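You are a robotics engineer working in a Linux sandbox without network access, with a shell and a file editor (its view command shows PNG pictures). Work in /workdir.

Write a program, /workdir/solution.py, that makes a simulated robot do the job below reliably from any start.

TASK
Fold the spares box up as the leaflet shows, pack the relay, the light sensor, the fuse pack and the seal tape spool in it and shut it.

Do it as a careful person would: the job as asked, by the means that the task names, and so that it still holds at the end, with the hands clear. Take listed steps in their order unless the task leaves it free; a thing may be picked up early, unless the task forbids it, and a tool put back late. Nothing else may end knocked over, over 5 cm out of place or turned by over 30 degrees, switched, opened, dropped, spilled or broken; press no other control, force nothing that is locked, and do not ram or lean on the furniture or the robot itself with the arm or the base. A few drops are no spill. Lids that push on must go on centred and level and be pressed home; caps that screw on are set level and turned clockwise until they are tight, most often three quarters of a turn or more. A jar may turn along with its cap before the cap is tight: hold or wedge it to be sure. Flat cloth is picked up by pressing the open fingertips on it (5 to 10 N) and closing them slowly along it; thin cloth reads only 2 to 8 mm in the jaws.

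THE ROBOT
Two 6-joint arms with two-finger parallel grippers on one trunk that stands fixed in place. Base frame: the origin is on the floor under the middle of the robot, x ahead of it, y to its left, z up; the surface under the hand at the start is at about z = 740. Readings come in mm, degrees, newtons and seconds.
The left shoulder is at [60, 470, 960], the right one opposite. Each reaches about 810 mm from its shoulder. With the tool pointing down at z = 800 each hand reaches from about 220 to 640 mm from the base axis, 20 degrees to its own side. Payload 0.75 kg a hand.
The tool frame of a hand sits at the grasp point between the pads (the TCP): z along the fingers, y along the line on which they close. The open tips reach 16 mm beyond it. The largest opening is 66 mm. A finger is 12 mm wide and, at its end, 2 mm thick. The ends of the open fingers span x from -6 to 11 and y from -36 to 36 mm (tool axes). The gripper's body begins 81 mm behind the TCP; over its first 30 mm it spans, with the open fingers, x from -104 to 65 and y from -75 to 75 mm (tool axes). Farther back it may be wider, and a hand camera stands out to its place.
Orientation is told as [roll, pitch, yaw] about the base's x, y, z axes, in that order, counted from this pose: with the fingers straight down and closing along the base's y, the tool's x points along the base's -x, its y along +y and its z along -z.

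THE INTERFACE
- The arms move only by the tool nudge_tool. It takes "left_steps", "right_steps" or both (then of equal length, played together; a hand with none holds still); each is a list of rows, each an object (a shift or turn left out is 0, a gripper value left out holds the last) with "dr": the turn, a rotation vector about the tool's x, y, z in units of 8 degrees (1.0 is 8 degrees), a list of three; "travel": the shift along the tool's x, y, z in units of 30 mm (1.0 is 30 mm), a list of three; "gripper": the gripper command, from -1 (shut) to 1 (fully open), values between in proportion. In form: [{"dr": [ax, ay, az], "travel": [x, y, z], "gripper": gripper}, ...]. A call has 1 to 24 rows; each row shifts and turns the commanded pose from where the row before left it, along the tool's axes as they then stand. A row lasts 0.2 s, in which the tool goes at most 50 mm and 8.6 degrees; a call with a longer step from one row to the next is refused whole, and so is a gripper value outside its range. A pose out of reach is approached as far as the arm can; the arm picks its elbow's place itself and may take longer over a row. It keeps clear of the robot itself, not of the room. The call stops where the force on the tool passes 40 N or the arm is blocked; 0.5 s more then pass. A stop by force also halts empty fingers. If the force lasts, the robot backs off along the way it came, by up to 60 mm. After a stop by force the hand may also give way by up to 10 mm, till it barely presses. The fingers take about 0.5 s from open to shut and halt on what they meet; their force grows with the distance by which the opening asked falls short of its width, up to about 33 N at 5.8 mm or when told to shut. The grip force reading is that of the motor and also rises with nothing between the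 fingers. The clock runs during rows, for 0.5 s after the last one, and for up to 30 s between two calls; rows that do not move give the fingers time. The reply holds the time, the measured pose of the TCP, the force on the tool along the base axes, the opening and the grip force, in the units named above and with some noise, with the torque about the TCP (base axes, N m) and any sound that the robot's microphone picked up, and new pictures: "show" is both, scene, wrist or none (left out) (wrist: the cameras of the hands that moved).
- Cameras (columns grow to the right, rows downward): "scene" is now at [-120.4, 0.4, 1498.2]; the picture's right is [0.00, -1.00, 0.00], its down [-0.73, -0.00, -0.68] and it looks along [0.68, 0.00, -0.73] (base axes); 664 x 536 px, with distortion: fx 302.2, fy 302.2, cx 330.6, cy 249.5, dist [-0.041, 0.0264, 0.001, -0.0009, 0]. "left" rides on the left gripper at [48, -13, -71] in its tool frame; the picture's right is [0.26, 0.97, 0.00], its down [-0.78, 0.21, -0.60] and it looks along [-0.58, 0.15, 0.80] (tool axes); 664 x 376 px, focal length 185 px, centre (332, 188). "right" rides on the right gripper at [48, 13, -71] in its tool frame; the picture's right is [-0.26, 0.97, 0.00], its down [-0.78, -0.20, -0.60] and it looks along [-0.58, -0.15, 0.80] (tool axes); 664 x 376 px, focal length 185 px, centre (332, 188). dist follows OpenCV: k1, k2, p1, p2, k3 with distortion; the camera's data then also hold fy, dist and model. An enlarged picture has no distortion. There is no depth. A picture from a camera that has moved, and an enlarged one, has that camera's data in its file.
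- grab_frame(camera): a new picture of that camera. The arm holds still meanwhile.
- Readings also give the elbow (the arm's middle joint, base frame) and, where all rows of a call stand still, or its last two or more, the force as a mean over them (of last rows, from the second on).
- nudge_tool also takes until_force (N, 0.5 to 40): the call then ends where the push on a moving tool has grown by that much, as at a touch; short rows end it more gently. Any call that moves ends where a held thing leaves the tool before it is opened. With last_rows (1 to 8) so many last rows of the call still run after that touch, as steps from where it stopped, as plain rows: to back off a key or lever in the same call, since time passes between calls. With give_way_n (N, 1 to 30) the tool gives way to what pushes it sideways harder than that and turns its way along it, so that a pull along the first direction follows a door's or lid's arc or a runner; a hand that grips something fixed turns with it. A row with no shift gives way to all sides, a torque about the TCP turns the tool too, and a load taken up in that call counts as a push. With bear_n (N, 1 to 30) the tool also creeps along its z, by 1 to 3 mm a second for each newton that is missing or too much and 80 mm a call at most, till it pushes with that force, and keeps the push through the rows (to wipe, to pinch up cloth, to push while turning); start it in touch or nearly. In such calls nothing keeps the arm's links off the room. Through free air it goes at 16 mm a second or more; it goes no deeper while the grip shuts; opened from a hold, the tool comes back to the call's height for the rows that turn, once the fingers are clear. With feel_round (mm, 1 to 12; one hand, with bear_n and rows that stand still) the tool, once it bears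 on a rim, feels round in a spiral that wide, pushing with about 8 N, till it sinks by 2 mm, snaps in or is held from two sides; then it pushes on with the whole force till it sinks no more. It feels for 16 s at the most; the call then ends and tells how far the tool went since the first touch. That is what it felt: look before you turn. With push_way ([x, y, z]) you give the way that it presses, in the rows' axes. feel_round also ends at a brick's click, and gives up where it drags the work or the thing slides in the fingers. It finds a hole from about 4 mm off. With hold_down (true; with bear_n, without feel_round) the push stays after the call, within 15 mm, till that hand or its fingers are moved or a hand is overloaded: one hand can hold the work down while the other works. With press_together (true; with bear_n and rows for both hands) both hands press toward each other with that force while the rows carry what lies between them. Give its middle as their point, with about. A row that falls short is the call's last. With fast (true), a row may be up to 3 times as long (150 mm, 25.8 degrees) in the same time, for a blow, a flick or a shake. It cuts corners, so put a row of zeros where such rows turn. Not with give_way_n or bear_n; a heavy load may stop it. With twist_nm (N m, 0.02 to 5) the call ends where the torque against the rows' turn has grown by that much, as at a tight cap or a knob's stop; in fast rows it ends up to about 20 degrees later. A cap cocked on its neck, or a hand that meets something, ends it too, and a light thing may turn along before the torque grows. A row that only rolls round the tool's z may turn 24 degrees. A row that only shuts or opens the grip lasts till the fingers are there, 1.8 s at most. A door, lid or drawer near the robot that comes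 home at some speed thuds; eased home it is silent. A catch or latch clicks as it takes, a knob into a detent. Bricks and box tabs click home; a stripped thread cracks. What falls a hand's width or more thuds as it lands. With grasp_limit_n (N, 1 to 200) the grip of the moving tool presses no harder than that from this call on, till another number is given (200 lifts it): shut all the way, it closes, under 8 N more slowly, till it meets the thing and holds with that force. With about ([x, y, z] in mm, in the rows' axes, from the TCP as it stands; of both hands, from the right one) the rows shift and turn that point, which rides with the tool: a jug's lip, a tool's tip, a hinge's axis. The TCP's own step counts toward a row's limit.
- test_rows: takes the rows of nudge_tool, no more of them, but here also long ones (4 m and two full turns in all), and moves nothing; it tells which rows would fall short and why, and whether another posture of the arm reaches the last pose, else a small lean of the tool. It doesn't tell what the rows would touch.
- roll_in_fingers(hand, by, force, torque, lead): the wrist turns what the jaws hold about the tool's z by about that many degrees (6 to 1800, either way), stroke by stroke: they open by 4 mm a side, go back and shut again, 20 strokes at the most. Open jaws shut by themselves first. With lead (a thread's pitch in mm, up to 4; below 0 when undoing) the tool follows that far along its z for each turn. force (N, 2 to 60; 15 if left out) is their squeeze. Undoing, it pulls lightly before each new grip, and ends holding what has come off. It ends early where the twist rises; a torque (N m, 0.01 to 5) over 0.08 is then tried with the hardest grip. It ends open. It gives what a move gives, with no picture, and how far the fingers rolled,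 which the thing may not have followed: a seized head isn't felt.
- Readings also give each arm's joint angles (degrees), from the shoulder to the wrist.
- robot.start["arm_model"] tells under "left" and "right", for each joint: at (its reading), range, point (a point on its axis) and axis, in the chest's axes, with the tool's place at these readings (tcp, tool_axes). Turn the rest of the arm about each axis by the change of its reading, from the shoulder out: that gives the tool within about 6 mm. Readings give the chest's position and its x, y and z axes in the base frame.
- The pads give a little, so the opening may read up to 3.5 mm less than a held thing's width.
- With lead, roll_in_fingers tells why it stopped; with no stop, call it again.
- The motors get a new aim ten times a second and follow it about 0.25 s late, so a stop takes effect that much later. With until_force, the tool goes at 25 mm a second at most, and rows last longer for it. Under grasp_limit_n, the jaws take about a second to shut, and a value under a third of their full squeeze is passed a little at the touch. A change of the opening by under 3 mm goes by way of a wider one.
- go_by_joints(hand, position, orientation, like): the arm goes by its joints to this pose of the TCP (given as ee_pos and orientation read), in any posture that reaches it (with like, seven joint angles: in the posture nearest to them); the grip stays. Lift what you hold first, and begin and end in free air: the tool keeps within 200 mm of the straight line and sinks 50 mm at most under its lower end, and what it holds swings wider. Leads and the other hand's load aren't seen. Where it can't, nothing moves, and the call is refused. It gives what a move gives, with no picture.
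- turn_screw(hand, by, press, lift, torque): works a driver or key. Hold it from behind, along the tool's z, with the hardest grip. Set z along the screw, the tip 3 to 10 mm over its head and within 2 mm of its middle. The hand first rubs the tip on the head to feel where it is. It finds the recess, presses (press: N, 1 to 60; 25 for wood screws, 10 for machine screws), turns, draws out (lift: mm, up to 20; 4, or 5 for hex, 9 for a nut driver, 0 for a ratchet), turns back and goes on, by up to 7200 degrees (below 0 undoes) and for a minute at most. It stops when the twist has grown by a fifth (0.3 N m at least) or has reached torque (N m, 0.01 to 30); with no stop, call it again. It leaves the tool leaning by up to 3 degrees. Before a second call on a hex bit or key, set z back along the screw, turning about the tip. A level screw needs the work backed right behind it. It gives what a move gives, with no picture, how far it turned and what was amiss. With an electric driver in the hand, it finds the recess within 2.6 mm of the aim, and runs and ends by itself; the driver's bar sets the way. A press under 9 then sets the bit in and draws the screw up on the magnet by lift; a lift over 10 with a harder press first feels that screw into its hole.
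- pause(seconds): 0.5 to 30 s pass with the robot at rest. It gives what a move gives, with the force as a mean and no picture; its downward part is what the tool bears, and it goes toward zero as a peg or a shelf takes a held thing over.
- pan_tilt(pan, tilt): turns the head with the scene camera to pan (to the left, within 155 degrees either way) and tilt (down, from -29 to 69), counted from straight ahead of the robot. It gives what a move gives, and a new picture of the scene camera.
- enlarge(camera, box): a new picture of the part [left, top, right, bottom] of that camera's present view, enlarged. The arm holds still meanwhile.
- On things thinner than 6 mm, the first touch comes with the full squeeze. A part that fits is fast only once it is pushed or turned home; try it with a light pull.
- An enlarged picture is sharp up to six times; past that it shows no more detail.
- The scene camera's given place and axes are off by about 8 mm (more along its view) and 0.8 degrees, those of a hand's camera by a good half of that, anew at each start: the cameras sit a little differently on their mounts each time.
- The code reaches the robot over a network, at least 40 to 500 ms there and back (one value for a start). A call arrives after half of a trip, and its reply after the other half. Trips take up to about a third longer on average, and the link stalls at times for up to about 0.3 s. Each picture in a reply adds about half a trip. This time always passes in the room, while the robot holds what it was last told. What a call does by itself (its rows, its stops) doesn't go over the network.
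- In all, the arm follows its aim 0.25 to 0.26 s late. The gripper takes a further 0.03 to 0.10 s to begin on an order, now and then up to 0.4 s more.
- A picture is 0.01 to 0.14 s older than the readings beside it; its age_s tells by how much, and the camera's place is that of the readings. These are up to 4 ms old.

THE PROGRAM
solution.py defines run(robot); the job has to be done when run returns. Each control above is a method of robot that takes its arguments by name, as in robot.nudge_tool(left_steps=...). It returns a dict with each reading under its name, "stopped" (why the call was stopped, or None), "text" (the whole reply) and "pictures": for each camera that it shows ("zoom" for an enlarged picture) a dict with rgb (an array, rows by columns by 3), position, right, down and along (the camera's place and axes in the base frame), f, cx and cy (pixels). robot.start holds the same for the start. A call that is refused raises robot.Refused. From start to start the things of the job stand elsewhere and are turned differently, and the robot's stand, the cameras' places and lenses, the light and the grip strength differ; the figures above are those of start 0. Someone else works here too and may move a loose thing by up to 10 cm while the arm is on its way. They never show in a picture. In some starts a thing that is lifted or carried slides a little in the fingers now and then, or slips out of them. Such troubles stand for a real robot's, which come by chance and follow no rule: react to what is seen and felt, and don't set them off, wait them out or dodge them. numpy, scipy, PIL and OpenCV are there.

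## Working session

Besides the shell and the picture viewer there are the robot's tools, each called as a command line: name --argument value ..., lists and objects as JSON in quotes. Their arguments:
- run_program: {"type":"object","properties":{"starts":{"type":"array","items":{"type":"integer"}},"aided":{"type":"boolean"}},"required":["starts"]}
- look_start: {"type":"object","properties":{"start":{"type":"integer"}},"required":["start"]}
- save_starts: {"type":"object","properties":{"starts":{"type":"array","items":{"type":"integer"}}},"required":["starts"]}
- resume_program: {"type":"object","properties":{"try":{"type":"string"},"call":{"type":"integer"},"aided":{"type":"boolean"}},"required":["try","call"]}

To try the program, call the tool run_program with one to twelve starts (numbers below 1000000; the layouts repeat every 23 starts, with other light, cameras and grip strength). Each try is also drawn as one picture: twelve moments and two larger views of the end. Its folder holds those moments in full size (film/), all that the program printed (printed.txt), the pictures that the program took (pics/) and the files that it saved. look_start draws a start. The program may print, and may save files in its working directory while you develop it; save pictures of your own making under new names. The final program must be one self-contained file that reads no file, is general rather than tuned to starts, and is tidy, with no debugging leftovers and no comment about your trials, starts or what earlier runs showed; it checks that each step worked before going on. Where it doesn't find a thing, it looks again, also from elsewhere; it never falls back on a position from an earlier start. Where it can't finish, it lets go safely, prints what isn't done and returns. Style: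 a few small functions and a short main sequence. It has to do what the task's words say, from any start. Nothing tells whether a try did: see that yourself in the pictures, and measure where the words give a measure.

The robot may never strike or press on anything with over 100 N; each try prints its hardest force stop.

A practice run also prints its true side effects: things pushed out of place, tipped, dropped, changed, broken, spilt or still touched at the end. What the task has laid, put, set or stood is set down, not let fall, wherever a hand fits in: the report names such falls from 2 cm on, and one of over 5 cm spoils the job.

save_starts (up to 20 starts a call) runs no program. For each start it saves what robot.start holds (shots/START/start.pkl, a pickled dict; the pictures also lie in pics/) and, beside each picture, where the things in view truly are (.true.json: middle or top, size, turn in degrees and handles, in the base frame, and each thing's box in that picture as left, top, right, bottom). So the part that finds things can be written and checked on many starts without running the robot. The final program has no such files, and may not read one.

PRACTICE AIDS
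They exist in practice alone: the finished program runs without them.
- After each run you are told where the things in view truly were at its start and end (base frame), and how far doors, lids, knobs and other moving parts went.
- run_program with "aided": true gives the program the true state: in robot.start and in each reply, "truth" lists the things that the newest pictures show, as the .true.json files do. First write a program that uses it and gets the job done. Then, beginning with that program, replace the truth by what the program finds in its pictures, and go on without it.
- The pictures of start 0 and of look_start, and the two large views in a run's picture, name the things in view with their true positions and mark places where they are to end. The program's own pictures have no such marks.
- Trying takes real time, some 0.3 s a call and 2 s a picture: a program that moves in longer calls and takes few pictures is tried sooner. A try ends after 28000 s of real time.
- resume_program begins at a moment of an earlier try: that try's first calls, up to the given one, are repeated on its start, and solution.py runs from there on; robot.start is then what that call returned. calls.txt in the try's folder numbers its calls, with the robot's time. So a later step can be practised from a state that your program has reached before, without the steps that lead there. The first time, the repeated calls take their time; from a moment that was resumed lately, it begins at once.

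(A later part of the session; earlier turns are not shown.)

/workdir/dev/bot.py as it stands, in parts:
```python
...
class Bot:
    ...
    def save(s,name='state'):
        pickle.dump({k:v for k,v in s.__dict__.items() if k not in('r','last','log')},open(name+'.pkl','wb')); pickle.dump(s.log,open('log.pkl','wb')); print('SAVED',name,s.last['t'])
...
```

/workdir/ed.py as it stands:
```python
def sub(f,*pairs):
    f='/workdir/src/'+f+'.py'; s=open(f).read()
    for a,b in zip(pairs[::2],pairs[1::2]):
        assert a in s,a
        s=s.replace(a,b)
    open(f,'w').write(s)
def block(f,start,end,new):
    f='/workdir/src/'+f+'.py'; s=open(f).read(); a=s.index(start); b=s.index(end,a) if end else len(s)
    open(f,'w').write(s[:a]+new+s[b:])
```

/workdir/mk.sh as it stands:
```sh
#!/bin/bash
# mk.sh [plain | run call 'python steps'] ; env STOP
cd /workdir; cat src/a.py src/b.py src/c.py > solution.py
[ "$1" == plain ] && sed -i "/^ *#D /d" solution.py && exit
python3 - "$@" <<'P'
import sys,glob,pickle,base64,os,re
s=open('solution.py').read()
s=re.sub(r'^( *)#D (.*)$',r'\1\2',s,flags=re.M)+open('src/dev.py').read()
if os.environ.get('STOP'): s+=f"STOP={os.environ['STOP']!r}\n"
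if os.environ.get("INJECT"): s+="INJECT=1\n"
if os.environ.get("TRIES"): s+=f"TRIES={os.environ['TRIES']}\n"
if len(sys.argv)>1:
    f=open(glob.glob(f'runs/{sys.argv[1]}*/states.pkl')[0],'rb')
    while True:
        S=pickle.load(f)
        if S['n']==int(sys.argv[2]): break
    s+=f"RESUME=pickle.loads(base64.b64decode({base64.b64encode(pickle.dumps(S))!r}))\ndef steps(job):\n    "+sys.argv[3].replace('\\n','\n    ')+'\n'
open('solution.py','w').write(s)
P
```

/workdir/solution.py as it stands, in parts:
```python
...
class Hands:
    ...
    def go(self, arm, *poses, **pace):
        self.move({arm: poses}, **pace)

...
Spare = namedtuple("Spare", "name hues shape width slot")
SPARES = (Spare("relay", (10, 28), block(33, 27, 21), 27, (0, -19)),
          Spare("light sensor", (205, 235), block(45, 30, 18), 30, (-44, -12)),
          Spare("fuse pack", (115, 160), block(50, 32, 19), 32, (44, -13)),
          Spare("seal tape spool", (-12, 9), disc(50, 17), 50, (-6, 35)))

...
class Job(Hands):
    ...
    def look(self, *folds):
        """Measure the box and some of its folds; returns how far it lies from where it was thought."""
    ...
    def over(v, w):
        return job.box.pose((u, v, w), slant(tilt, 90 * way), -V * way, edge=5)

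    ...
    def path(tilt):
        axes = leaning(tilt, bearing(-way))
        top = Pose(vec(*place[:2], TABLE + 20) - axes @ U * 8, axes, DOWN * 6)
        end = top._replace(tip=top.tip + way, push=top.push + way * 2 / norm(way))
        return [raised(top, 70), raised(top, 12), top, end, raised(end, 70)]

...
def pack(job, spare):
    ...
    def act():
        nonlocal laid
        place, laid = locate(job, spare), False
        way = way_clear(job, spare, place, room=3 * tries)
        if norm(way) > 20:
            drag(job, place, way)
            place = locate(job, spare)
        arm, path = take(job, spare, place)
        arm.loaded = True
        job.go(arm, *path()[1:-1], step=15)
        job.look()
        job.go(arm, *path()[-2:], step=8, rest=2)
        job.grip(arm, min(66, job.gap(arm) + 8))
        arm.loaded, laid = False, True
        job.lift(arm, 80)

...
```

View /workdir/pics/m.png

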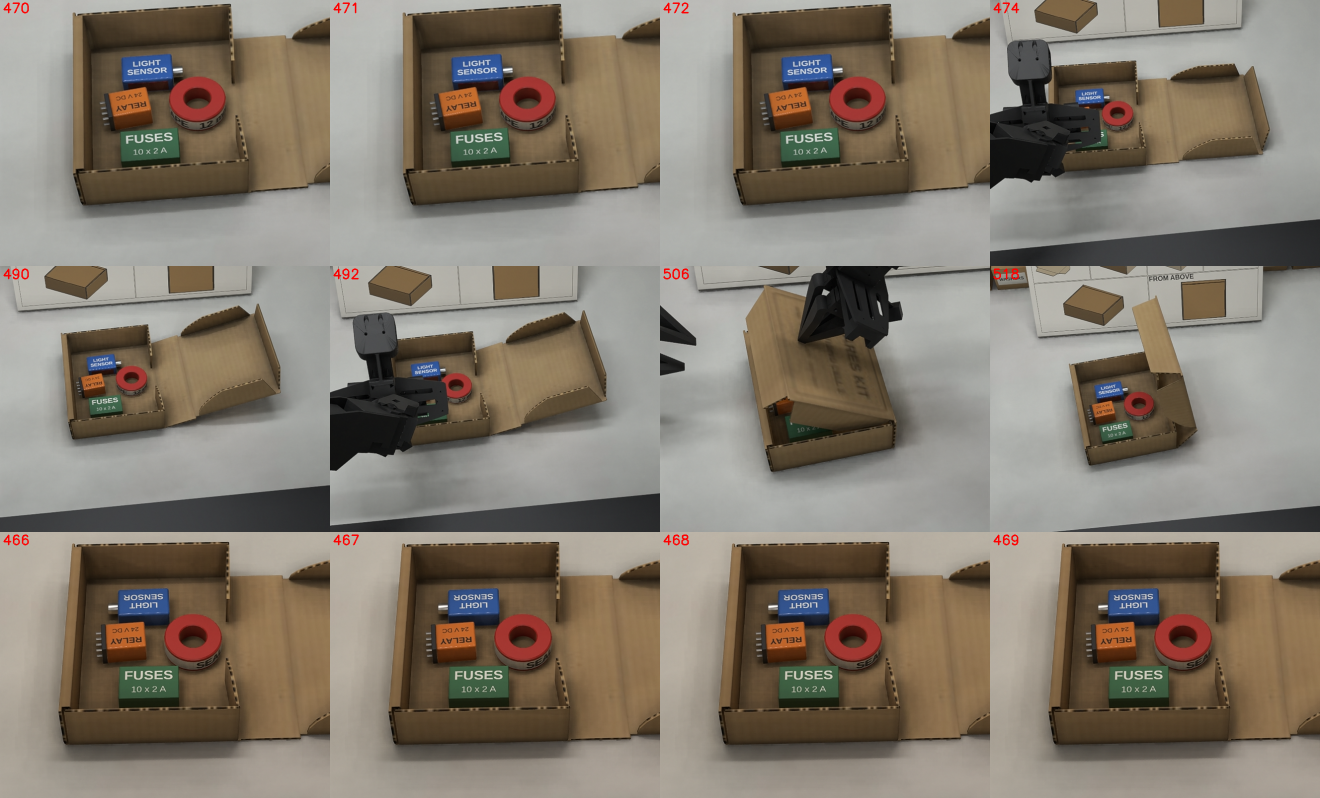

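```bash
cd /workdir && cp -r src src_097 && python3 - <<'P'
from ed import *
sub('b','27, (0, -19)),','27, (0, -20)),','50, (-6, 35)))','50, (-6, 37)))')
sub('c','''        job.go(arm, *path()[1:-1], step=15)
        job.look()
        job.go(arm, *path()[-2:], step=8, rest=2)
''','''        *over, down = path()
        job.go(arm, *over[1:], step=15)
        job.go(arm, *(path()[-2:] if job.look() > 8 else [down]), step=8, rest=2)
''')
P
./mk.sh plain && awk 'length>118{print FILENAME": "FNR": "length}' solution.py; python3 -c "import solution" && cp solution.py sol_plain_3.py && md5sum solution.py && diff sol_plain_2.py solution.py
```

```text
b8af36d32d1de0a2906ac1743e9d5ae6  solution.py
494c494
< SPARES = (Spare("relay", (10, 28), block(33, 27, 21), 27, (0, -19)),
---
> SPARES = (Spare("relay", (10, 28), block(33, 27, 21), 27, (0, -20)),
497c497
<           Spare("seal tape spool", (-12, 9), disc(50, 17), 50, (-6, 35)))
---
>           Spare("seal tape spool", (-12, 9), disc(50, 17), 50, (-6, 37)))
1398,1400c1398,1400
<         job.go(arm, *path()[1:-1], step=15)
<         job.look()
<         job.go(arm, *path()[-2:], step=8, rest=2)
---
>         *over, down = path()
>         job.go(arm, *over[1:], step=15)
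>         job.go(arm, *(path()[-2:] if job.look() > 8 else [down]), step=8, rest=2)
```

run_program --starts '[21,22,2003,2005,2006,2008,2009,2011,2012,2021]'

```text
start 21: the program ran to its end; ended at 1004 s after 547 calls; force stops 0; side effects: none; picture: runs/098_start21/film.png
truly, at the start (base frame, mm): spares box middle [416.0, -3.0, 741.0], turned 156.0 degrees; relay middle [547.0, 228.0, 750.0], turned 33.0 degrees; spares box inside top [415.0, -5.0, 743.0], turned 156.0 degrees; light sensor middle [306.0, 336.0, 749.0], turned 66.0 degrees; fuse pack middle [644.0, -418.0, 749.0], turned 104.0 degrees; seal tape spool middle [379.0, -393.0, 748.0], turned -83.0 degrees; spares box lid middle [340.0, -173.0, 741.0], turned to 0.0 degrees (shut 90.0, open 0.0); spares box left lid wing middle [430.0, -217.0, 741.0], turned to 0.0 degrees (shut 90.0, open 0.0); spares box lid flap middle [304.0, -252.0, 741.0], turned to 0.0 degrees (shut 90.0, open 0.0); spares box back wall middle [377.0, -91.0, 741.0], turned to -0.0 degrees (shut 90.0, open 0.0); spares box right lid wing middle [247.0, -135.0, 741.0], turned to 0.0 degrees (shut 90.0, open 0.0); spares box left back ear middle [478.0, -135.0, 741.0], turned to 0.0 degrees (shut 90.0, open 0.0); spares box right side middle [315.0, 42.0, 741.0], turned to 0.0 degrees (shut 90.0, open 0.0); spares box right back ear middle [276.0, -45.0, 741.0], turned to 0.0 degrees (shut 90.0, open 0.0); spares box right front ear middle [355.0, 131.0, 741.0], turned to -0.0 degrees (shut 90.0, open 0.0); spares box left side middle [517.0, -49.0, 741.0], turned to 0.0 degrees (shut 90.0, open 0.0)
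truly, at the end (base frame, mm): spares box middle [403.0, 20.0, 741.0], turned -171.0 degrees; spares box inside top [403.0, 18.0, 743.0], turned -171.0 degrees; light sensor middle [441.0, 48.0, 752.0], turned 100.0 degrees; fuse pack middle [359.0, 22.0, 752.0], turned -81.0 degrees; seal tape spool middle [413.0, -14.0, 751.0], turned -45.0 degrees; spares box wall top middle [392.0, 88.0, 789.0], turned to 93.2 degrees (shut 90.0, open 0.0); spares box right front ear middle [336.0, 79.0, 766.0], turned to 89.6 degrees (shut 90.0, open 0.0); spares box front wall middle [392.0, 91.0, 766.0], turned to 89.4 degrees (shut 90.0, open 0.0); spares box inner wall middle [393.0, 84.0, 765.0], turned to 86.0 degrees (shut 90.0, open 0.0); spares box lid flap middle [394.0, 80.0, 768.0], turned to 86.5 degrees (shut 90.0, open 0.0); spares box right back ear middle [354.0, -56.0, 766.0], turned to 91.8 degrees (shut 90.0, open 0.0); spares box lid middle [404.0, 13.0, 788.0], turned to 93.2 degrees (shut 90.0, open 0.0); spares box back wall middle [414.0, -52.0, 766.0], turned to 87.6 degrees (shut 90.0, open 0.0); spares box right lid wing middle [325.0, 4.0, 771.0], turned to 98.0 degrees (shut 90.0, open 0.0); spares box right side middle [317.0, 7.0, 766.0], turned to 89.8 degrees (shut 90.0, open 0.0); spares box left back ear middle [472.0, -38.0, 766.0], turned to 91.5 degrees (shut 90.0, open 0.0)
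truly, parts that move: spares box lid turns from 90 (shut) to 0 (open) degrees: 0 at the start, -1 to 93.4 on the way, 93.2 at the end; spares box left lid wing turns from 90 (shut) to 0 (open) degrees: 0 at the start, 0 to 172 on the way, 102.5 at the end; spares box lid flap turns from 90 (shut) to 0 (open) degrees: 0 at the start, 0 to 136.1 on the way, 86.5 at the end; spares box back wall turns from 90 (shut) to 0 (open) degrees: -0 at the start, -0.9 to 90.7 on the way, 87.6 at the end; spares box right lid wing turns from 90 (shut) to 0 (open) degrees: 0 at the start, 0 to 164.9 on the way, 98 at the end; spares box left back ear turns from 90 (shut) to 0 (open) degrees: 0 at the start, -58.5 to 162.5 on the way, 91.5 at the end; spares box right side turns from 90 (shut) to 0 (open) degrees: 0 at the start, 0 to 160.1 on the way, 89.8 at the end; spares box right back ear turns from 90 (shut) to 0 (open) degrees: 0 at the start, -76.1 to 166.6 on the way, 91.8 at the end
packing the relay: stopped in row 1 (left hand): the held thing left the tool; the commanded pose is now the measured one
packing the relay: not yet
packing the relay: the jaws have missed it
packing the relay: not yet
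The box is folded, packed and shut.

start 22: the program ran to its end; ended at 976 s after 560 calls; force stops 0; side effects: none; picture: runs/098_start22/film.png
truly, at the start (base frame, mm): spares box middle [461.0, -82.0, 741.0], turned 148.0 degrees; relay middle [606.0, 236.0, 750.0], turned 106.0 degrees; spares box inside top [460.0, -83.0, 743.0], turned 148.0 degrees; light sensor middle [671.0, 304.0, 749.0], turned 165.0 degrees; fuse pack middle [657.0, -235.0, 749.0], turned -101.0 degrees; seal tape spool middle [465.0, -413.0, 748.0], turned -128.0 degrees; spares box left lid wing middle [445.0, -295.0, 741.0], turned to 0.0 degrees (shut 90.0, open 0.0); spares box lid middle [362.0, -240.0, 741.0], turned to -0.0 degrees (shut 90.0, open 0.0); spares box left back ear middle [504.0, -221.0, 741.0], turned to 0.0 degrees (shut 90.0, open 0.0); spares box lid flap middle [316.0, -312.0, 741.0], turned to 0.0 degrees (shut 90.0, open 0.0); spares box back wall middle [410.0, -163.0, 741.0], turned to -0.0 degrees (shut 90.0, open 0.0); spares box right front ear middle [419.0, 59.0, 741.0], turned to -0.0 degrees (shut 90.0, open 0.0); spares box left side middle [555.0, -141.0, 741.0], turned to 0.0 degrees (shut 90.0, open 0.0); spares box right lid wing middle [275.0, -189.0, 741.0], turned to 0.0 degrees (shut 90.0, open 0.0); spares box right side middle [367.0, -23.0, 741.0], turned to 0.0 degrees (shut 90.0, open 0.0); spares box right back ear middle [317.0, -104.0, 741.0], turned to 0.0 degrees (shut 90.0, open 0.0)
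truly, at the end (base frame, mm): spares box middle [427.0, 7.0, 741.0], turned -170.0 degrees; spares box inside top [427.0, 5.0, 743.0], turned -170.0 degrees; light sensor middle [464.0, 26.0, 752.0], turned 97.0 degrees; spares box wall top middle [415.0, 74.0, 789.0], turned to 93.1 degrees (shut 90.0, open 0.0); spares box right front ear middle [358.0, 64.0, 766.0], turned to 89.6 degrees (shut 90.0, open 0.0); spares box front wall middle [414.0, 77.0, 766.0], turned to 89.4 degrees (shut 90.0, open 0.0); spares box right back ear middle [381.0, -71.0, 766.0], turned to 90.5 degrees (shut 90.0, open 0.0); spares box inner wall middle [415.0, 70.0, 765.0], turned to 86.0 degrees (shut 90.0, open 0.0); spares box lid flap middle [416.0, 66.0, 768.0], turned to 86.4 degrees (shut 90.0, open 0.0); spares box back wall middle [440.0, -65.0, 766.0], turned to 87.5 degrees (shut 90.0, open 0.0); spares box right lid wing middle [349.0, -12.0, 770.0], turned to 97.6 degrees (shut 90.0, open 0.0); spares box lid middle [428.0, 0.0, 788.0], turned to 93.3 degrees (shut 90.0, open 0.0); spares box right side middle [342.0, -9.0, 766.0], turned to 89.8 degrees (shut 90.0, open 0.0); spares box left lid wing middle [505.0, 16.0, 771.0], turned to 102.5 degrees (shut 90.0, open 0.0)
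truly, parts that move: spares box left lid wing turns from 90 (shut) to 0 (open) degrees: 0 at the start, 0 to 172 on the way, 102.5 at the end; spares box lid turns from 90 (shut) to 0 (open) degrees: -0 at the start, -3.8 to 93.6 on the way, 93.3 at the end; spares box left back ear turns from 90 (shut) to 0 (open) degrees: 0 at the start, -52.7 to 162.7 on the way, 86.9 at the end; spares box lid flap turns from 90 (shut) to 0 (open) degrees: 0 at the start, 0 to 138.3 on the way, 86.4 at the end; spares box back wall turns from 90 (shut) to 0 (open) degrees: -0 at the start, -1.2 to 90.5 on the way, 87.5 at the end; spares box right front ear turns from 90 (shut) to 0 (open) degrees: -0 at the start, -71.8 to 166.4 on the way, 89.6 at the end; spares box left side turns from 90 (shut) to 0 (open) degrees: 0 at the start, 0 to 153.7 on the way, 89.7 at the end; spares box right lid wing turns from 90 (shut) to 0 (open) degrees: 0 at the start, 0 to 164.3 on the way, 97.6 at the end
packing the fuse pack: stopped in row 15 (right hand): the held thing left the tool; the commanded pose is now the measured one
packing the fuse pack: not yet
The box is folded, packed and shut.

start 2003: the program ran to its end; ended at 1007 s after 532 calls; force stops 0; side effects: none; picture: runs/098_start2003/film.png
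truly, at the start (base frame, mm): spares box middle [457.0, 67.0, 741.0], turned 166.0 degrees; relay middle [401.0, 311.0, 750.0], turned -75.0 degrees; spares box inside top [457.0, 66.0, 743.0], turned 166.0 degrees; light sensor middle [487.0, 387.0, 749.0], turned 1.0 degrees; fuse pack middle [388.0, -372.0, 749.0], turned -128.0 degrees; seal tape spool middle [557.0, -294.0, 748.0], turned -43.0 degrees; spares box right lid wing middle [314.0, -92.0, 741.0], turned to 0.0 degrees (shut 90.0, open 0.0); spares box lid middle [412.0, -113.0, 741.0], turned to -0.0 degrees (shut 90.0, open 0.0); spares box lid flap middle [391.0, -197.0, 741.0], turned to 0.0 degrees (shut 90.0, open 0.0); spares box right front ear middle [374.0, 189.0, 741.0], turned to -0.0 degrees (shut 90.0, open 0.0); spares box right back ear middle [327.0, 2.0, 741.0], turned to 0.0 degrees (shut 90.0, open 0.0); spares box back wall middle [434.0, -26.0, 741.0], turned to -0.0 degrees (shut 90.0, open 0.0); spares box right side middle [350.0, 94.0, 741.0], turned to 0.0 degrees (shut 90.0, open 0.0); spares box wall top middle [487.0, 187.0, 741.0], turned to -0.0 degrees (shut 90.0, open 0.0); spares box front wall middle [480.0, 160.0, 741.0], turned to -0.0 degrees (shut 90.0, open 0.0); spares box inner wall middle [494.0, 213.0, 741.0], turned to 0.0 degrees (shut 90.0, open 0.0)
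truly, at the end (base frame, mm): spares box middle [411.0, 10.0, 741.0], turned -171.0 degrees; spares box inside top [411.0, 9.0, 743.0], turned -171.0 degrees; light sensor middle [454.0, 23.0, 752.0], turned -81.0 degrees; spares box wall top middle [400.0, 78.0, 789.0], turned to 90.9 degrees (shut 90.0, open 0.0); spares box right front ear middle [343.0, 69.0, 766.0], turned to 89.6 degrees (shut 90.0, open 0.0); spares box front wall middle [399.0, 81.0, 766.0], turned to 89.4 degrees (shut 90.0, open 0.0); spares box lid flap middle [401.0, 70.0, 770.0], turned to 87.4 degrees (shut 90.0, open 0.0); spares box inner wall middle [400.0, 74.0, 766.0], turned to 88.2 degrees (shut 90.0, open 0.0); spares box right back ear middle [362.0, -66.0, 766.0], turned to 91.8 degrees (shut 90.0, open 0.0); spares box back wall middle [422.0, -61.0, 766.0], turned to 87.6 degrees (shut 90.0, open 0.0); spares box lid middle [412.0, 3.0, 790.0], turned to 92.3 degrees (shut 90.0, open 0.0); spares box right lid wing middle [332.0, -6.0, 772.0], turned to 96.8 degrees (shut 90.0, open 0.0); spares box right side middle [325.0, -3.0, 766.0], turned to 89.7 degrees (shut 90.0, open 0.0); spares box left lid wing middle [488.0, 19.0, 772.0], turned to 102.7 degrees (shut 90.0, open 0.0); spares box left side middle [496.0, 24.0, 766.0], turned to 89.8 degrees (shut 90.0, open 0.0)
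truly, parts that move: spares box right lid wing turns from 90 (shut) to 0 (open) degrees: 0 at the start, 0 to 164.1 on the way, 96.8 at the end; spares box lid turns from 90 (shut) to 0 (open) degrees: -0 at the start, -3.2 to 92.5 on the way, 92.3 at the end; spares box lid flap turns from 90 (shut) to 0 (open) degrees: 0 at the start, 0 to 140 on the way, 87.4 at the end; spares box right front ear turns from 90 (shut) to 0 (open) degrees: -0 at the start, -70 to 161.6 on the way, 89.6 at the end; spares box right back ear turns from 90 (shut) to 0 (open) degrees: 0 at the start, -75.7 to 168.6 on the way, 91.8 at the end; spares box back wall turns from 90 (shut) to 0 (open) degrees: -0 at the start, -1 to 90.6 on the way, 87.6 at the end; spares box right side turns from 90 (shut) to 0 (open) degrees: 0 at the start, 0 to 159.9 on the way, 89.7 at the end; spares box wall top turns from 90 (shut) to 0 (open) degrees: -0 at the start, -0 to 96.7 on the way, 90.9 at the end
The box is folded, packed and shut.

start 2005: the program ran to its end; ended at 946 s after 541 calls; force stops 0; side effects: none; picture: runs/098_start2005/film.png
truly, at the start (base frame, mm): spares box middle [431.0, -57.0, 741.0], turned 143.0 degrees; relay middle [568.0, 263.0, 750.0], turned 136.0 degrees; spares box inside top [430.0, -58.0, 743.0], turned 143.0 degrees; light sensor middle [529.0, 327.0, 749.0], turned -22.0 degrees; fuse pack middle [594.0, -271.0, 749.0], turned 169.0 degrees; seal tape spool middle [383.0, -414.0, 748.0], turned -24.0 degrees; spares box lid middle [319.0, -205.0, 741.0], turned to -0.0 degrees (shut 90.0, open 0.0); spares box back wall middle [374.0, -133.0, 741.0], turned to -0.0 degrees (shut 90.0, open 0.0); spares box right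 front ear middle [402.0, 88.0, 741.0], turned to -0.0 degrees (shut 90.0, open 0.0); spares box left lid wing middle [397.0, -268.0, 741.0], turned to 0.0 degrees (shut 90.0, open 0.0); spares box left back ear middle [462.0, -199.0, 741.0], turned to 0.0 degrees (shut 90.0, open 0.0); spares box right side middle [343.0, 10.0, 741.0], turned to 0.0 degrees (shut 90.0, open 0.0); spares box lid flap middle [267.0, -274.0, 741.0], turned to 0.0 degrees (shut 90.0, open 0.0); spares box right lid wing middle [237.0, -147.0, 741.0], turned to 0.0 degrees (shut 90.0, open 0.0); spares box right back ear middle [286.0, -66.0, 741.0], turned to 0.0 degrees (shut 90.0, open 0.0); spares box left side middle [520.0, -124.0, 741.0], turned to 0.0 degrees (shut 90.0, open 0.0)
truly, at the end (base frame, mm): spares box middle [424.0, 5.0, 741.0], turned -171.0 degrees; spares box inside top [424.0, 3.0, 743.0], turned -171.0 degrees; light sensor middle [465.0, 21.0, 752.0], turned -82.0 degrees; spares box wall top middle [413.0, 73.0, 790.0], turned to 84.9 degrees (shut 90.0, open 0.0); spares box right front ear middle [357.0, 64.0, 766.0], turned to 89.6 degrees (shut 90.0, open 0.0); spares box front wall middle [413.0, 76.0, 766.0], turned to 89.4 degrees (shut 90.0, open 0.0); spares box right back ear middle [375.0, -71.0, 766.0], turned to 90.8 degrees (shut 90.0, open 0.0); spares box inner wall middle [414.0, 69.0, 766.0], turned to 94.2 degrees (shut 90.0, open 0.0); spares box lid flap middle [415.0, 65.0, 764.0], turned to 84.8 degrees (shut 90.0, open 0.0); spares box back wall middle [435.0, -67.0, 766.0], turned to 87.7 degrees (shut 90.0, open 0.0); spares box lid middle [425.0, -2.0, 786.0], turned to 94.9 degrees (shut 90.0, open 0.0); spares box right lid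 wing middle [346.0, -12.0, 768.0], turned to 98.4 degrees (shut 90.0, open 0.0); spares box right side middle [338.0, -8.0, 766.0], turned to 89.8 degrees (shut 90.0, open 0.0); spares box left lid wing middle [502.0, 12.0, 769.0], turned to 102.5 degrees (shut 90.0, open 0.0)
truly, parts that move: spares box lid turns from 90 (shut) to 0 (open) degrees: -0 at the start, -2.2 to 94.9 on the way, 94.9 at the end; spares box back wall turns from 90 (shut) to 0 (open) degrees: -0 at the start, -0.8 to 90.5 on the way, 87.7 at the end; spares box right front ear turns from 90 (shut) to 0 (open) degrees: -0 at the start, -73.3 to 165.6 on the way, 89.6 at the end; spares box left lid wing turns from 90 (shut) to 0 (open) degrees: 0 at the start, 0 to 172 on the way, 102.5 at the end; spares box left back ear turns from 90 (shut) to 0 (open) degrees: 0 at the start, -61.1 to 164.6 on the way, 88.7 at the end; spares box right side turns from 90 (shut) to 0 (open) degrees: 0 at the start, 0 to 160.1 on the way, 89.8 at the end; spares box lid flap turns from 90 (shut) to 0 (open) degrees: 0 at the start, 0 to 137.8 on the way, 84.8 at the end; spares box right lid wing turns from 90 (shut) to 0 (open) degrees: 0 at the start, 0 to 165.5 on the way, 98.4 at the end
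packing the relay: the jaws have missed it
packing the relay: not yet
The box is folded, packed and shut.

start 2006: the program ran to its end; ended at 1065 s after 522 calls; force stops 0; side effects: none; picture: runs/098_start2006/film.png
truly, at the start (base frame, mm): spares box middle [423.0, 49.0, 741.0], turned 173.0 degrees; relay middle [259.0, 255.0, 750.0], turned 104.0 degrees; spares box inside top [423.0, 47.0, 743.0], turned 173.0 degrees; light sensor middle [550.0, 319.0, 749.0], turned -127.0 degrees; fuse pack middle [306.0, -318.0, 749.0], turned 38.0 degrees; seal tape spool middle [436.0, -391.0, 748.0], turned -22.0 degrees; spares box right lid wing middle [301.0, -127.0, 741.0], turned to 0.0 degrees (shut 90.0, open 0.0); spares box lid middle [401.0, -136.0, 741.0], turned to -0.0 degrees (shut 90.0, open 0.0); spares box right back ear middle [302.0, -32.0, 741.0], turned to 0.0 degrees (shut 90.0, open 0.0); spares box lid flap middle [390.0, -221.0, 741.0], turned to 0.0 degrees (shut 90.0, open 0.0); spares box back wall middle [412.0, -46.0, 741.0], turned to -0.0 degrees (shut 90.0, open 0.0); spares box right front ear middle [325.0, 159.0, 741.0], turned to -0.0 degrees (shut 90.0, open 0.0); spares box right side middle [313.0, 62.0, 741.0], turned to 0.0 degrees (shut 90.0, open 0.0); spares box front wall middle [435.0, 144.0, 741.0], turned to -0.0 degrees (shut 90.0, open 0.0); spares box wall top middle [438.0, 171.0, 741.0], turned to -0.0 degrees (shut 90.0, open 0.0); spares box left lid wing middle [500.0, -151.0, 741.0], turned to 0.0 degrees (shut 90.0, open 0.0)
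truly, at the end (base frame, mm): spares box middle [412.0, 7.0, 741.0], turned -170.0 degrees; spares box inside top [412.0, 6.0, 743.0], turned -170.0 degrees; light sensor middle [449.0, 29.0, 752.0], turned -79.0 degrees; fuse pack middle [365.0, 11.0, 752.0], turned 98.0 degrees; seal tape spool middle [422.0, -26.0, 751.0], turned 19.0 degrees; spares box wall top middle [400.0, 75.0, 789.0], turned to 92.7 degrees (shut 90.0, open 0.0); spares box right front ear middle [343.0, 65.0, 766.0], turned to 89.6 degrees (shut 90.0, open 0.0); spares box front wall middle [399.0, 78.0, 766.0], turned to 89.4 degrees (shut 90.0, open 0.0); spares box lid flap middle [401.0, 67.0, 770.0], turned to 87.2 degrees (shut 90.0, open 0.0); spares box inner wall middle [401.0, 71.0, 766.0], turned to 86.5 degrees (shut 90.0, open 0.0); spares box right back ear middle [365.0, -70.0, 766.0], turned to 90.8 degrees (shut 90.0, open 0.0); spares box back wall middle [425.0, -64.0, 766.0], turned to 87.5 degrees (shut 90.0, open 0.0); spares box lid middle [413.0, 0.0, 790.0], turned to 92.4 degrees (shut 90.0, open 0.0); spares box right lid wing middle [334.0, -11.0, 772.0], turned to 95.5 degrees (shut 90.0, open 0.0); spares box right side middle [327.0, -8.0, 766.0], turned to 89.7 degrees (shut 90.0, open 0.0); spares box left back ear middle [483.0, -49.0, 766.0], turned to 90.1 degrees (shut 90.0, open 0.0)
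truly, parts that move: spares box right lid wing turns from 90 (shut) to 0 (open) degrees: 0 at the start, 0 to 160.6 on the way, 95.5 at the end; spares box lid turns from 90 (shut) to 0 (open) degrees: -0 at the start, -2.1 to 92.7 on the way, 92.4 at the end; spares box right back ear turns from 90 (shut) to 0 (open) degrees: 0 at the start, -76.7 to 165.8 on the way, 90.8 at the end; spares box lid flap turns from 90 (shut) to 0 (open) degrees: 0 at the start, 0 to 140 on the way, 87.2 at the end; spares box back wall turns from 90 (shut) to 0 (open) degrees: -0 at the start, -1 to 90.5 on the way, 87.5 at the end; spares box right front ear turns from 90 (shut) to 0 (open) degrees: -0 at the start, -72.4 to 163.4 on the way, 89.6 at the end; spares box right side turns from 90 (shut) to 0 (open) degrees: 0 at the start, 0 to 160.2 on the way, 89.7 at the end; spares box front wall turns from 90 (shut) to 0 (open) degrees: -0 at the start, -0.6 to 91.3 on the way, 89.4 at the end
The box is folded, packed and shut.

start 2008: the program ran to its end; ended at 1178 s after 536 calls; force stops 0; side effects: none; picture: runs/098_start2008/film.png
truly, at the start (base frame, mm): spares box middle [415.0, -57.0, 741.0], turned -163.0 degrees; relay middle [479.0, 344.0, 750.0], turned -91.0 degrees; spares box inside top [415.0, -59.0, 743.0], turned -163.0 degrees; light sensor middle [326.0, 323.0, 749.0], turned -82.0 degrees; fuse pack middle [364.0, -365.0, 749.0], turned 154.0 degrees; seal tape spool middle [501.0, -415.0, 748.0], turned -161.0 degrees; spares box inner wall middle [371.0, 86.0, 741.0], turned to 0.0 degrees (shut 90.0, open 0.0); spares box right back ear middle [337.0, -181.0, 741.0], turned to 0.0 degrees (shut 90.0, open 0.0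); spares box right side middle [309.0, -90.0, 741.0], turned to 0.0 degrees (shut 90.0, open 0.0); spares box wall top middle [379.0, 61.0, 741.0], turned to -0.0 degrees (shut 90.0, open 0.0); spares box front wall middle [387.0, 34.0, 741.0], turned to -0.0 degrees (shut 90.0, open 0.0); spares box right front ear middle [281.0, 4.0, 741.0], turned to -0.0 degrees (shut 90.0, open 0.0); spares box back wall middle [443.0, -149.0, 741.0], turned to -0.0 degrees (shut 90.0, open 0.0); spares box right lid wing middle [375.0, -267.0, 741.0], turned to 0.0 degrees (shut 90.0, open 0.0); spares box left front ear middle [492.0, 68.0, 741.0], turned to -0.0 degrees (shut 90.0, open 0.0); spares box lid middle [470.0, -235.0, 741.0], turned to -0.0 degrees (shut 90.0, open 0.0)
truly, at the end (base frame, mm): spares box middle [418.0, 6.0, 741.0], turned -171.0 degrees; spares box inside top [418.0, 5.0, 743.0], turned -171.0 degrees; light sensor middle [458.0, 19.0, 752.0], turned -81.0 degrees; fuse pack middle [372.0, 11.0, 752.0], turned 98.0 degrees; seal tape spool middle [427.0, -28.0, 751.0], turned -63.0 degrees; spares box wall top middle [407.0, 74.0, 789.0], turned to 92.5 degrees (shut 90.0, open 0.0); spares box right front ear middle [351.0, 65.0, 766.0], turned to 89.6 degrees (shut 90.0, open 0.0); spares box right back ear middle [369.0, -70.0, 766.0], turned to 90.4 degrees (shut 90.0, open 0.0); spares box front wall middle [407.0, 77.0, 766.0], turned to 89.4 degrees (shut 90.0, open 0.0); spares box inner wall middle [408.0, 70.0, 766.0], turned to 86.7 degrees (shut 90.0, open 0.0); spares box lid flap middle [409.0, 66.0, 768.0], turned to 86.4 degrees (shut 90.0, open 0.0); spares box back wall middle [428.0, -65.0, 766.0], turned to 87.5 degrees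 (shut 90.0, open 0.0); spares box right lid wing middle [340.0, -10.0, 771.0], turned to 98.7 degrees (shut 90.0, open 0.0); spares box lid middle [419.0, -1.0, 789.0], turned to 93.2 degrees (shut 90.0, open 0.0); spares box right side middle [332.0, -7.0, 766.0], turned to 89.7 degrees (shut 90.0, open 0.0); spares box left back ear middle [487.0, -52.0, 766.0], turned to 90.1 degrees (shut 90.0, open 0.0)
truly, parts that move: spares box inner wall turns from 90 (shut) to 0 (open) degrees: 0 at the start, 0 to 110.6 on the way, 86.7 at the end; spares box right back ear turns from 90 (shut) to 0 (open) degrees: 0 at the start, -74.9 to 161.7 on the way, 90.4 at the end; spares box right side turns from 90 (shut) to 0 (open) degrees: 0 at the start, 0 to 159.7 on the way, 89.7 at the end; spares box wall top turns from 90 (shut) to 0 (open) degrees: -0 at the start, -0 to 97.3 on the way, 92.5 at the end; spares box front wall turns from 90 (shut) to 0 (open) degrees: -0 at the start, -0.2 to 91.3 on the way, 89.4 at the end; spares box right front ear turns from 90 (shut) to 0 (open) degrees: -0 at the start, -71.7 to 163.6 on the way, 89.6 at the end; spares box back wall turns from 90 (shut) to 0 (open) degrees: -0 at the start, -1.3 to 90.5 on the way, 87.5 at the end; spares box right lid wing turns from 90 (shut) to 0 (open) degrees: 0 at the start, 0 to 165.5 on the way, 98.7 at the end
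The box is folded, packed and shut.

start 2009: the program ran to its end; ended at 1075 s after 523 calls; force stops 0; side effects: none; picture: runs/098_start2009/film.png
truly, at the start (base frame, mm): spares box middle [437.0, 13.0, 741.0], turned 144.0 degrees; relay middle [442.0, 285.0, 750.0], turned -103.0 degrees; spares box inside top [436.0, 11.0, 743.0], turned 144.0 degrees; light sensor middle [508.0, 362.0, 749.0], turned 4.0 degrees; fuse pack middle [405.0, -330.0, 749.0], turned -114.0 degrees; seal tape spool middle [586.0, -300.0, 748.0], turned -44.0 degrees; spares box left lid wing middle [408.0, -199.0, 741.0], turned to 0.0 degrees (shut 90.0, open 0.0); spares box lid middle [329.0, -139.0, 741.0], turned to -0.0 degrees (shut 90.0, open 0.0); spares box back wall middle [381.0, -65.0, 741.0], turned to -0.0 degrees (shut 90.0, open 0.0); spares box left back ear middle [471.0, -129.0, 741.0], turned to 0.0 degrees (shut 90.0, open 0.0); spares box lid flap middle [279.0, -209.0, 741.0], turned to 0.0 degrees (shut 90.0, open 0.0); spares box right front ear middle [403.0, 156.0, 741.0], turned to -0.0 degrees (shut 90.0, open 0.0); spares box right lid wing middle [245.0, -83.0, 741.0], turned to 0.0 degrees (shut 90.0, open 0.0); spares box left side middle [527.0, -52.0, 741.0], turned to 0.0 degrees (shut 90.0, open 0.0); spares box right side middle [347.0, 77.0, 741.0], turned to 0.0 degrees (shut 90.0, open 0.0); spares box right back ear middle [292.0, -1.0, 741.0], turned to 0.0 degrees (shut 90.0, open 0.0)
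truly, at the end (base frame, mm): spares box middle [422.0, 2.0, 741.0], turned -169.0 degrees; spares box inside top [422.0, 0.0, 743.0], turned -169.0 degrees; light sensor middle [460.0, 19.0, 752.0], turned -81.0 degrees; spares box wall top middle [409.0, 69.0, 789.0], turned to 92.4 degrees (shut 90.0, open 0.0); spares box right back ear middle [376.0, -76.0, 766.0], turned to 91.2 degrees (shut 90.0, open 0.0); spares box right front ear middle [353.0, 58.0, 766.0], turned to 89.6 degrees (shut 90.0, open 0.0); spares box front wall middle [409.0, 72.0, 766.0], turned to 89.4 degrees (shut 90.0, open 0.0); spares box inner wall middle [410.0, 65.0, 766.0], turned to 86.7 degrees (shut 90.0, open 0.0); spares box lid flap middle [411.0, 61.0, 768.0], turned to 86.4 degrees (shut 90.0, open 0.0); spares box back wall middle [436.0, -70.0, 766.0], turned to 87.6 degrees (shut 90.0, open 0.0); spares box right lid wing middle [344.0, -17.0, 770.0], turned to 96.8 degrees (shut 90.0, open 0.0); spares box lid middle [423.0, -5.0, 788.0], turned to 93.3 degrees (shut 90.0, open 0.0); spares box right side middle [337.0, -14.0, 766.0], turned to 89.7 degrees (shut 90.0, open 0.0)
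truly, parts that move: spares box left lid wing turns from 90 (shut) to 0 (open) degrees: 0 at the start, 0 to 172 on the way, 102.7 at the end; spares box lid turns from 90 (shut) to 0 (open) degrees: -0 at the start, -1.9 to 93.7 on the way, 93.3 at the end; spares box back wall turns from 90 (shut) to 0 (open) degrees: -0 at the start, -0.8 to 90.6 on the way, 87.6 at the end; spares box left back ear turns from 90 (shut) to 0 (open) degrees: 0 at the start, -64.2 to 165.9 on the way, 92.1 at the end; spares box lid flap turns from 90 (shut) to 0 (open) degrees: 0 at the start, 0 to 138.5 on the way, 86.4 at the end; spares box right front ear turns from 90 (shut) to 0 (open) degrees: -0 at the start, -74.4 to 167.1 on the way, 89.6 at the end; spares box right lid wing turns from 90 (shut) to 0 (open) degrees: 0 at the start, 0 to 165.1 on the way, 96.8 at the end; spares box left side turns from 90 (shut) to 0 (open) degrees: 0 at the start, 0 to 156.3 on the way, 89.9 at the end
The box is folded, packed and shut.

start 2011: the program ran to its end; ended at 962 s after 536 calls; force stops 0; side effects: none; picture: runs/098_start2011/film.png
truly, at the start (base frame, mm): spares box middle [433.0, -15.0, 741.0], turned -148.0 degrees; relay middle [362.0, 213.0, 750.0], turned -139.0 degrees; spares box inside top [434.0, -16.0, 743.0], turned -148.0 degrees; light sensor middle [464.0, 378.0, 749.0], turned -33.0 degrees; fuse pack middle [479.0, -332.0, 749.0], turned 163.0 degrees; seal tape spool middle [385.0, -316.0, 748.0], turned 149.0 degrees; spares box right back ear middle [388.0, -154.0, 741.0], turned to 0.0 degrees (shut 90.0, open 0.0); spares box right lid wing middle [446.0, -228.0, 741.0], turned to 0.0 degrees (shut 90.0,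 open 0.0); spares box inner wall middle [354.0, 113.0, 741.0], turned to 0.0 degrees (shut 90.0, open 0.0); spares box wall top middle [368.0, 90.0, 741.0], turned to -0.0 degrees (shut 90.0, open 0.0); spares box front wall middle [383.0, 67.0, 741.0], turned to -0.0 degrees (shut 90.0, open 0.0); spares box right side middle [338.0, -73.0, 741.0], turned to 0.0 degrees (shut 90.0, open 0.0); spares box back wall middle [483.0, -96.0, 741.0], turned to -0.0 degrees (shut 90.0, open 0.0); spares box right front ear middle [287.0, 11.0, 741.0], turned to -0.0 degrees (shut 90.0, open 0.0); spares box lid middle [530.0, -173.0, 741.0], turned to -0.0 degrees (shut 90.0, open 0.0); spares box left front ear middle [476.0, 126.0, 741.0], turned to -0.0 degrees (shut 90.0, open 0.0)
truly, at the end (base frame, mm): spares box middle [422.0, 11.0, 741.0], turned -170.0 degrees; spares box inside top [422.0, 10.0, 743.0], turned -170.0 degrees; light sensor middle [463.0, 34.0, 752.0], turned -79.0 degrees; spares box wall top middle [411.0, 79.0, 790.0], turned to 87.2 degrees (shut 90.0, open 0.0); spares box right front ear middle [354.0, 69.0, 766.0], turned to 89.6 degrees (shut 90.0, open 0.0); spares box right back ear middle [374.0, -65.0, 766.0], turned to 92.0 degrees (shut 90.0, open 0.0); spares box front wall middle [410.0, 82.0, 766.0], turned to 89.4 degrees (shut 90.0, open 0.0); spares box inner wall middle [411.0, 75.0, 766.0], turned to 91.9 degrees (shut 90.0, open 0.0); spares box lid flap middle [412.0, 71.0, 764.0], turned to 85.2 degrees (shut 90.0, open 0.0); spares box back wall middle [434.0, -60.0, 766.0], turned to 87.8 degrees (shut 90.0, open 0.0); spares box right lid wing middle [344.0, -6.0, 769.0], turned to 96.9 degrees (shut 90.0, open 0.0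); spares box lid middle [423.0, 5.0, 787.0], turned to 94.6 degrees (shut 90.0, open 0.0); spares box right side middle [337.0, -3.0, 766.0], turned to 89.8 degrees (shut 90.0, open 0.0)
truly, parts that move: spares box right back ear turns from 90 (shut) to 0 (open) degrees: 0 at the start, -76.7 to 165.5 on the way, 92 at the end; spares box right lid wing turns from 90 (shut) to 0 (open) degrees: 0 at the start, 0 to 163.2 on the way, 96.9 at the end; spares box inner wall turns from 90 (shut) to 0 (open) degrees: 0 at the start, 0 to 109.1 on the way, 91.9 at the end; spares box wall top turns from 90 (shut) to 0 (open) degrees: -0 at the start, -0 to 97.8 on the way, 87.2 at the end; spares box front wall turns from 90 (shut) to 0 (open) degrees: -0 at the start, -0 to 91.3 on the way, 89.4 at the end; spares box right side turns from 90 (shut) to 0 (open) degrees: 0 at the start, 0 to 160.3 on the way, 89.8 at the end; spares box back wall turns from 90 (shut) to 0 (open) degrees: -0 at the start, -1.1 to 90.6 on the way, 87.8 at the end; spares box right front ear turns from 90 (shut) to 0 (open) degrees: -0 at the start, -72.7 to 164.4 on the way, 89.6 at the end
The box is folded, packed and shut.

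start 2012: the program ran to its end; ended at 1047 s after 527 calls; force stops 0; side effects: none; picture: runs/098_start2012/film.png
truly, at the start (base frame, mm): spares box middle [414.0, 5.0, 741.0], turned 163.0 degrees; relay middle [508.0, 255.0, 750.0], turned 112.0 degrees; spares box inside top [414.0, 3.0, 743.0], turned 163.0 degrees; light sensor middle [640.0, 257.0, 749.0], turned -124.0 degrees; fuse pack middle [353.0, -353.0, 749.0], turned -75.0 degrees; seal tape spool middle [621.0, -285.0, 748.0], turned 146.0 degrees; spares box right front ear middle [336.0, 130.0, 741.0], turned to -0.0 degrees (shut 90.0, open 0.0); spares box right side middle [308.0, 36.0, 741.0], turned to 0.0 degrees (shut 90.0, open 0.0); spares box front wall middle [442.0, 96.0, 741.0], turned to -0.0 degrees (shut 90.0, open 0.0); spares box lid middle [361.0, -174.0, 741.0], turned to -0.0 degrees (shut 90.0, open 0.0); spares box wall top middle [449.0, 123.0, 741.0], turned to -0.0 degrees (shut 90.0, open 0.0); spares box back wall middle [387.0, -87.0, 741.0], turned to -0.0 degrees (shut 90.0, open 0.0); spares box right lid wing middle [264.0, -148.0, 741.0], turned to 0.0 degrees (shut 90.0, open 0.0); spares box right back ear middle [281.0, -55.0, 741.0], turned to 0.0 degrees (shut 90.0, open 0.0); spares box inner wall middle [457.0, 148.0, 741.0], turned to 0.0 degrees (shut 90.0, open 0.0); spares box lid flap middle [336.0, -256.0, 741.0], turned to 0.0 degrees (shut 90.0, open 0.0)
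truly, at the end (base frame, mm): spares box middle [415.0, 3.0, 741.0], turned -171.0 degrees; spares box inside top [415.0, 2.0, 743.0], turned -171.0 degrees; light sensor middle [455.0, 22.0, 752.0], turned -81.0 degrees; fuse pack middle [372.0, 8.0, 752.0], turned -84.0 degrees; seal tape spool middle [423.0, -29.0, 751.0], turned -116.0 degrees; spares box wall top middle [404.0, 71.0, 790.0], turned to 87.3 degrees (shut 90.0, open 0.0); spares box right back ear middle [366.0, -72.0, 766.0], turned to 91.1 degrees (shut 90.0, open 0.0); spares box right front ear middle [348.0, 62.0, 766.0], turned to 89.6 degrees (shut 90.0, open 0.0); spares box front wall middle [404.0, 74.0, 766.0], turned to 89.4 degrees (shut 90.0, open 0.0); spares box inner wall middle [405.0, 67.0, 766.0], turned to 91.8 degrees (shut 90.0, open 0.0); spares box lid flap middle [405.0, 63.0, 764.0], turned to 84.8 degrees (shut 90.0, open 0.0); spares box back wall middle [426.0, -68.0, 766.0], turned to 87.7 degrees (shut 90.0, open 0.0); spares box right lid wing middle [337.0, -13.0, 768.0], turned to 98.3 degrees (shut 90.0, open 0.0); spares box lid middle [416.0, -3.0, 786.0], turned to 94.9 degrees (shut 90.0, open 0.0); spares box right side middle [329.0, -10.0, 766.0], turned to 89.8 degrees (shut 90.0, open 0.0); spares box left back ear middle [484.0, -55.0, 766.0], turned to 90.8 degrees (shut 90.0, open 0.0)
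truly, parts that move: spares box right front ear turns from 90 (shut) to 0 (open) degrees: -0 at the start, -73 to 167.4 on the way, 89.6 at the end; spares box right side turns from 90 (shut) to 0 (open) degrees: 0 at the start, 0 to 160.1 on the way, 89.8 at the end; spares box front wall turns from 90 (shut) to 0 (open) degrees: -0 at the start, -0 to 91.4 on the way, 89.4 at the end; spares box lid turns from 90 (shut) to 0 (open) degrees: -0 at the start, -1 to 95 on the way, 94.9 at the end; spares box wall top turns from 90 (shut) to 0 (open) degrees: -0 at the start, -0 to 97.3 on the way, 87.3 at the end; spares box back wall turns from 90 (shut) to 0 (open) degrees: -0 at the start, -1.3 to 88.1 on the way, 87.7 at the end; spares box right lid wing turns from 90 (shut) to 0 (open) degrees: 0 at the start, 0 to 165.3 on the way, 98.3 at the end; spares box right back ear turns from 90 (shut) to 0 (open) degrees: 0 at the start, -76.1 to 164.9 on the way, 91.1 at the end
packing the seal tape spool: the jaws have missed it
packing the seal tape spool: not yet
The box is folded, packed and shut.

start 2021: the program ran to its end; ended at 1107 s after 564 calls; force stops 0; side effects: none; picture: runs/098_start2021/film.png
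truly, at the start (base frame, mm): spares box middle [363.0, -19.0, 741.0], turned -146.0 degrees; relay middle [586.0, 224.0, 750.0], turned -136.0 degrees; spares box inside top [364.0, -20.0, 743.0], turned -146.0 degrees; light sensor middle [315.0, 260.0, 749.0], turned -32.0 degrees; fuse pack middle [319.0, -283.0, 749.0], turned -98.0 degrees; seal tape spool middle [363.0, -432.0, 748.0], turned -159.0 degrees; spares box left front ear middle [401.0, 124.0, 741.0], turned to -0.0 degrees (shut 90.0, open 0.0); spares box wall top middle [295.0, 84.0, 741.0], turned to -0.0 degrees (shut 90.0, open 0.0); spares box front wall middle [310.0, 61.0, 741.0], turned to -0.0 degrees (shut 90.0, open 0.0); spares box inner wall middle [280.0, 107.0, 741.0], turned to 0.0 degrees (shut 90.0, open 0.0); spares box left side middle [456.0, 43.0, 741.0], turned to 0.0 degrees (shut 90.0, open 0.0); spares box right lid wing middle [385.0, -232.0, 741.0], turned to 0.0 degrees (shut 90.0, open 0.0); spares box lid middle [466.0, -174.0, 741.0], turned to -0.0 degrees (shut 90.0, open 0.0); spares box right back ear middle [324.0, -159.0, 741.0], turned to 0.0 degrees (shut 90.0, open 0.0); spares box back wall middle [416.0, -98.0, 741.0], turned to -0.0 degrees (shut 90.0, open 0.0); spares box lid flap middle [514.0, -245.0, 741.0], turned to 0.0 degrees (shut 90.0, open 0.0)
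truly, at the end (base frame, mm): spares box middle [427.0, 13.0, 741.0], turned -170.0 degrees; spares box inside top [428.0, 11.0, 743.0], turned -170.0 degrees; light sensor middle [466.0, 34.0, 752.0], turned -80.0 degrees; seal tape spool middle [438.0, -16.0, 751.0], turned -117.0 degrees; spares box wall top middle [416.0, 81.0, 789.0], turned to 91.5 degrees (shut 90.0, open 0.0); spares box right front ear middle [360.0, 71.0, 765.0], turned to 89.6 degrees (shut 90.0, open 0.0); spares box front wall middle [415.0, 84.0, 766.0], turned to 89.4 degrees (shut 90.0, open 0.0); spares box lid flap middle [417.0, 72.0, 770.0], turned to 87.0 degrees (shut 90.0, open 0.0); spares box right back ear middle [380.0, -64.0, 765.0], turned to 90.4 degrees (shut 90.0, open 0.0); spares box inner wall middle [416.0, 77.0, 766.0], turned to 87.6 degrees (shut 90.0, open 0.0); spares box back wall middle [439.0, -59.0, 766.0], turned to 87.4 degrees (shut 90.0, open 0.0); spares box lid middle [428.0, 6.0, 789.0], turned to 92.6 degrees (shut 90.0, open 0.0); spares box right lid wing middle [349.0, -4.0, 771.0], turned to 95.1 degrees (shut 90.0, open 0.0); spares box right side middle [342.0, -1.0, 766.0], turned to 90.9 degrees (shut 90.0, open 0.0); spares box left back ear middle [497.0, -44.0, 765.0], turned to 89.9 degrees (shut 90.0, open 0.0); spares box left lid wing middle [505.0, 22.0, 772.0], turned to 102.4 degrees (shut 90.0, open 0.0)
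truly, parts that move: spares box left front ear turns from 90 (shut) to 0 (open) degrees: -0 at the start, -73.7 to 165.2 on the way, 89.6 at the end; spares box wall top turns from 90 (shut) to 0 (open) degrees: -0 at the start, -0 to 98.4 on the way, 91.5 at the end; spares box front wall turns from 90 (shut) to 0 (open) degrees: -0 at the start, -0 to 91.2 on the way, 89.4 at the end; spares box inner wall turns from 90 (shut) to 0 (open) degrees: 0 at the start, 0 to 109.5 on the way, 87.6 at the end; spares box left side turns from 90 (shut) to 0 (open) degrees: 0 at the start, 0 to 160 on the way, 91 at the end; spares box right lid wing turns from 90 (shut) to 0 (open) degrees: 0 at the start, 0 to 162.4 on the way, 95.1 at the end; spares box lid turns from 90 (shut) to 0 (open) degrees: -0 at the start, -1 to 92.7 on the way, 92.6 at the end; spares box right back ear turns from 90 (shut) to 0 (open) degrees: 0 at the start, -45.2 to 164.7 on the way, 90.4 at the end
shutting the lid: not yet
The box is folded, packed and shut.
```

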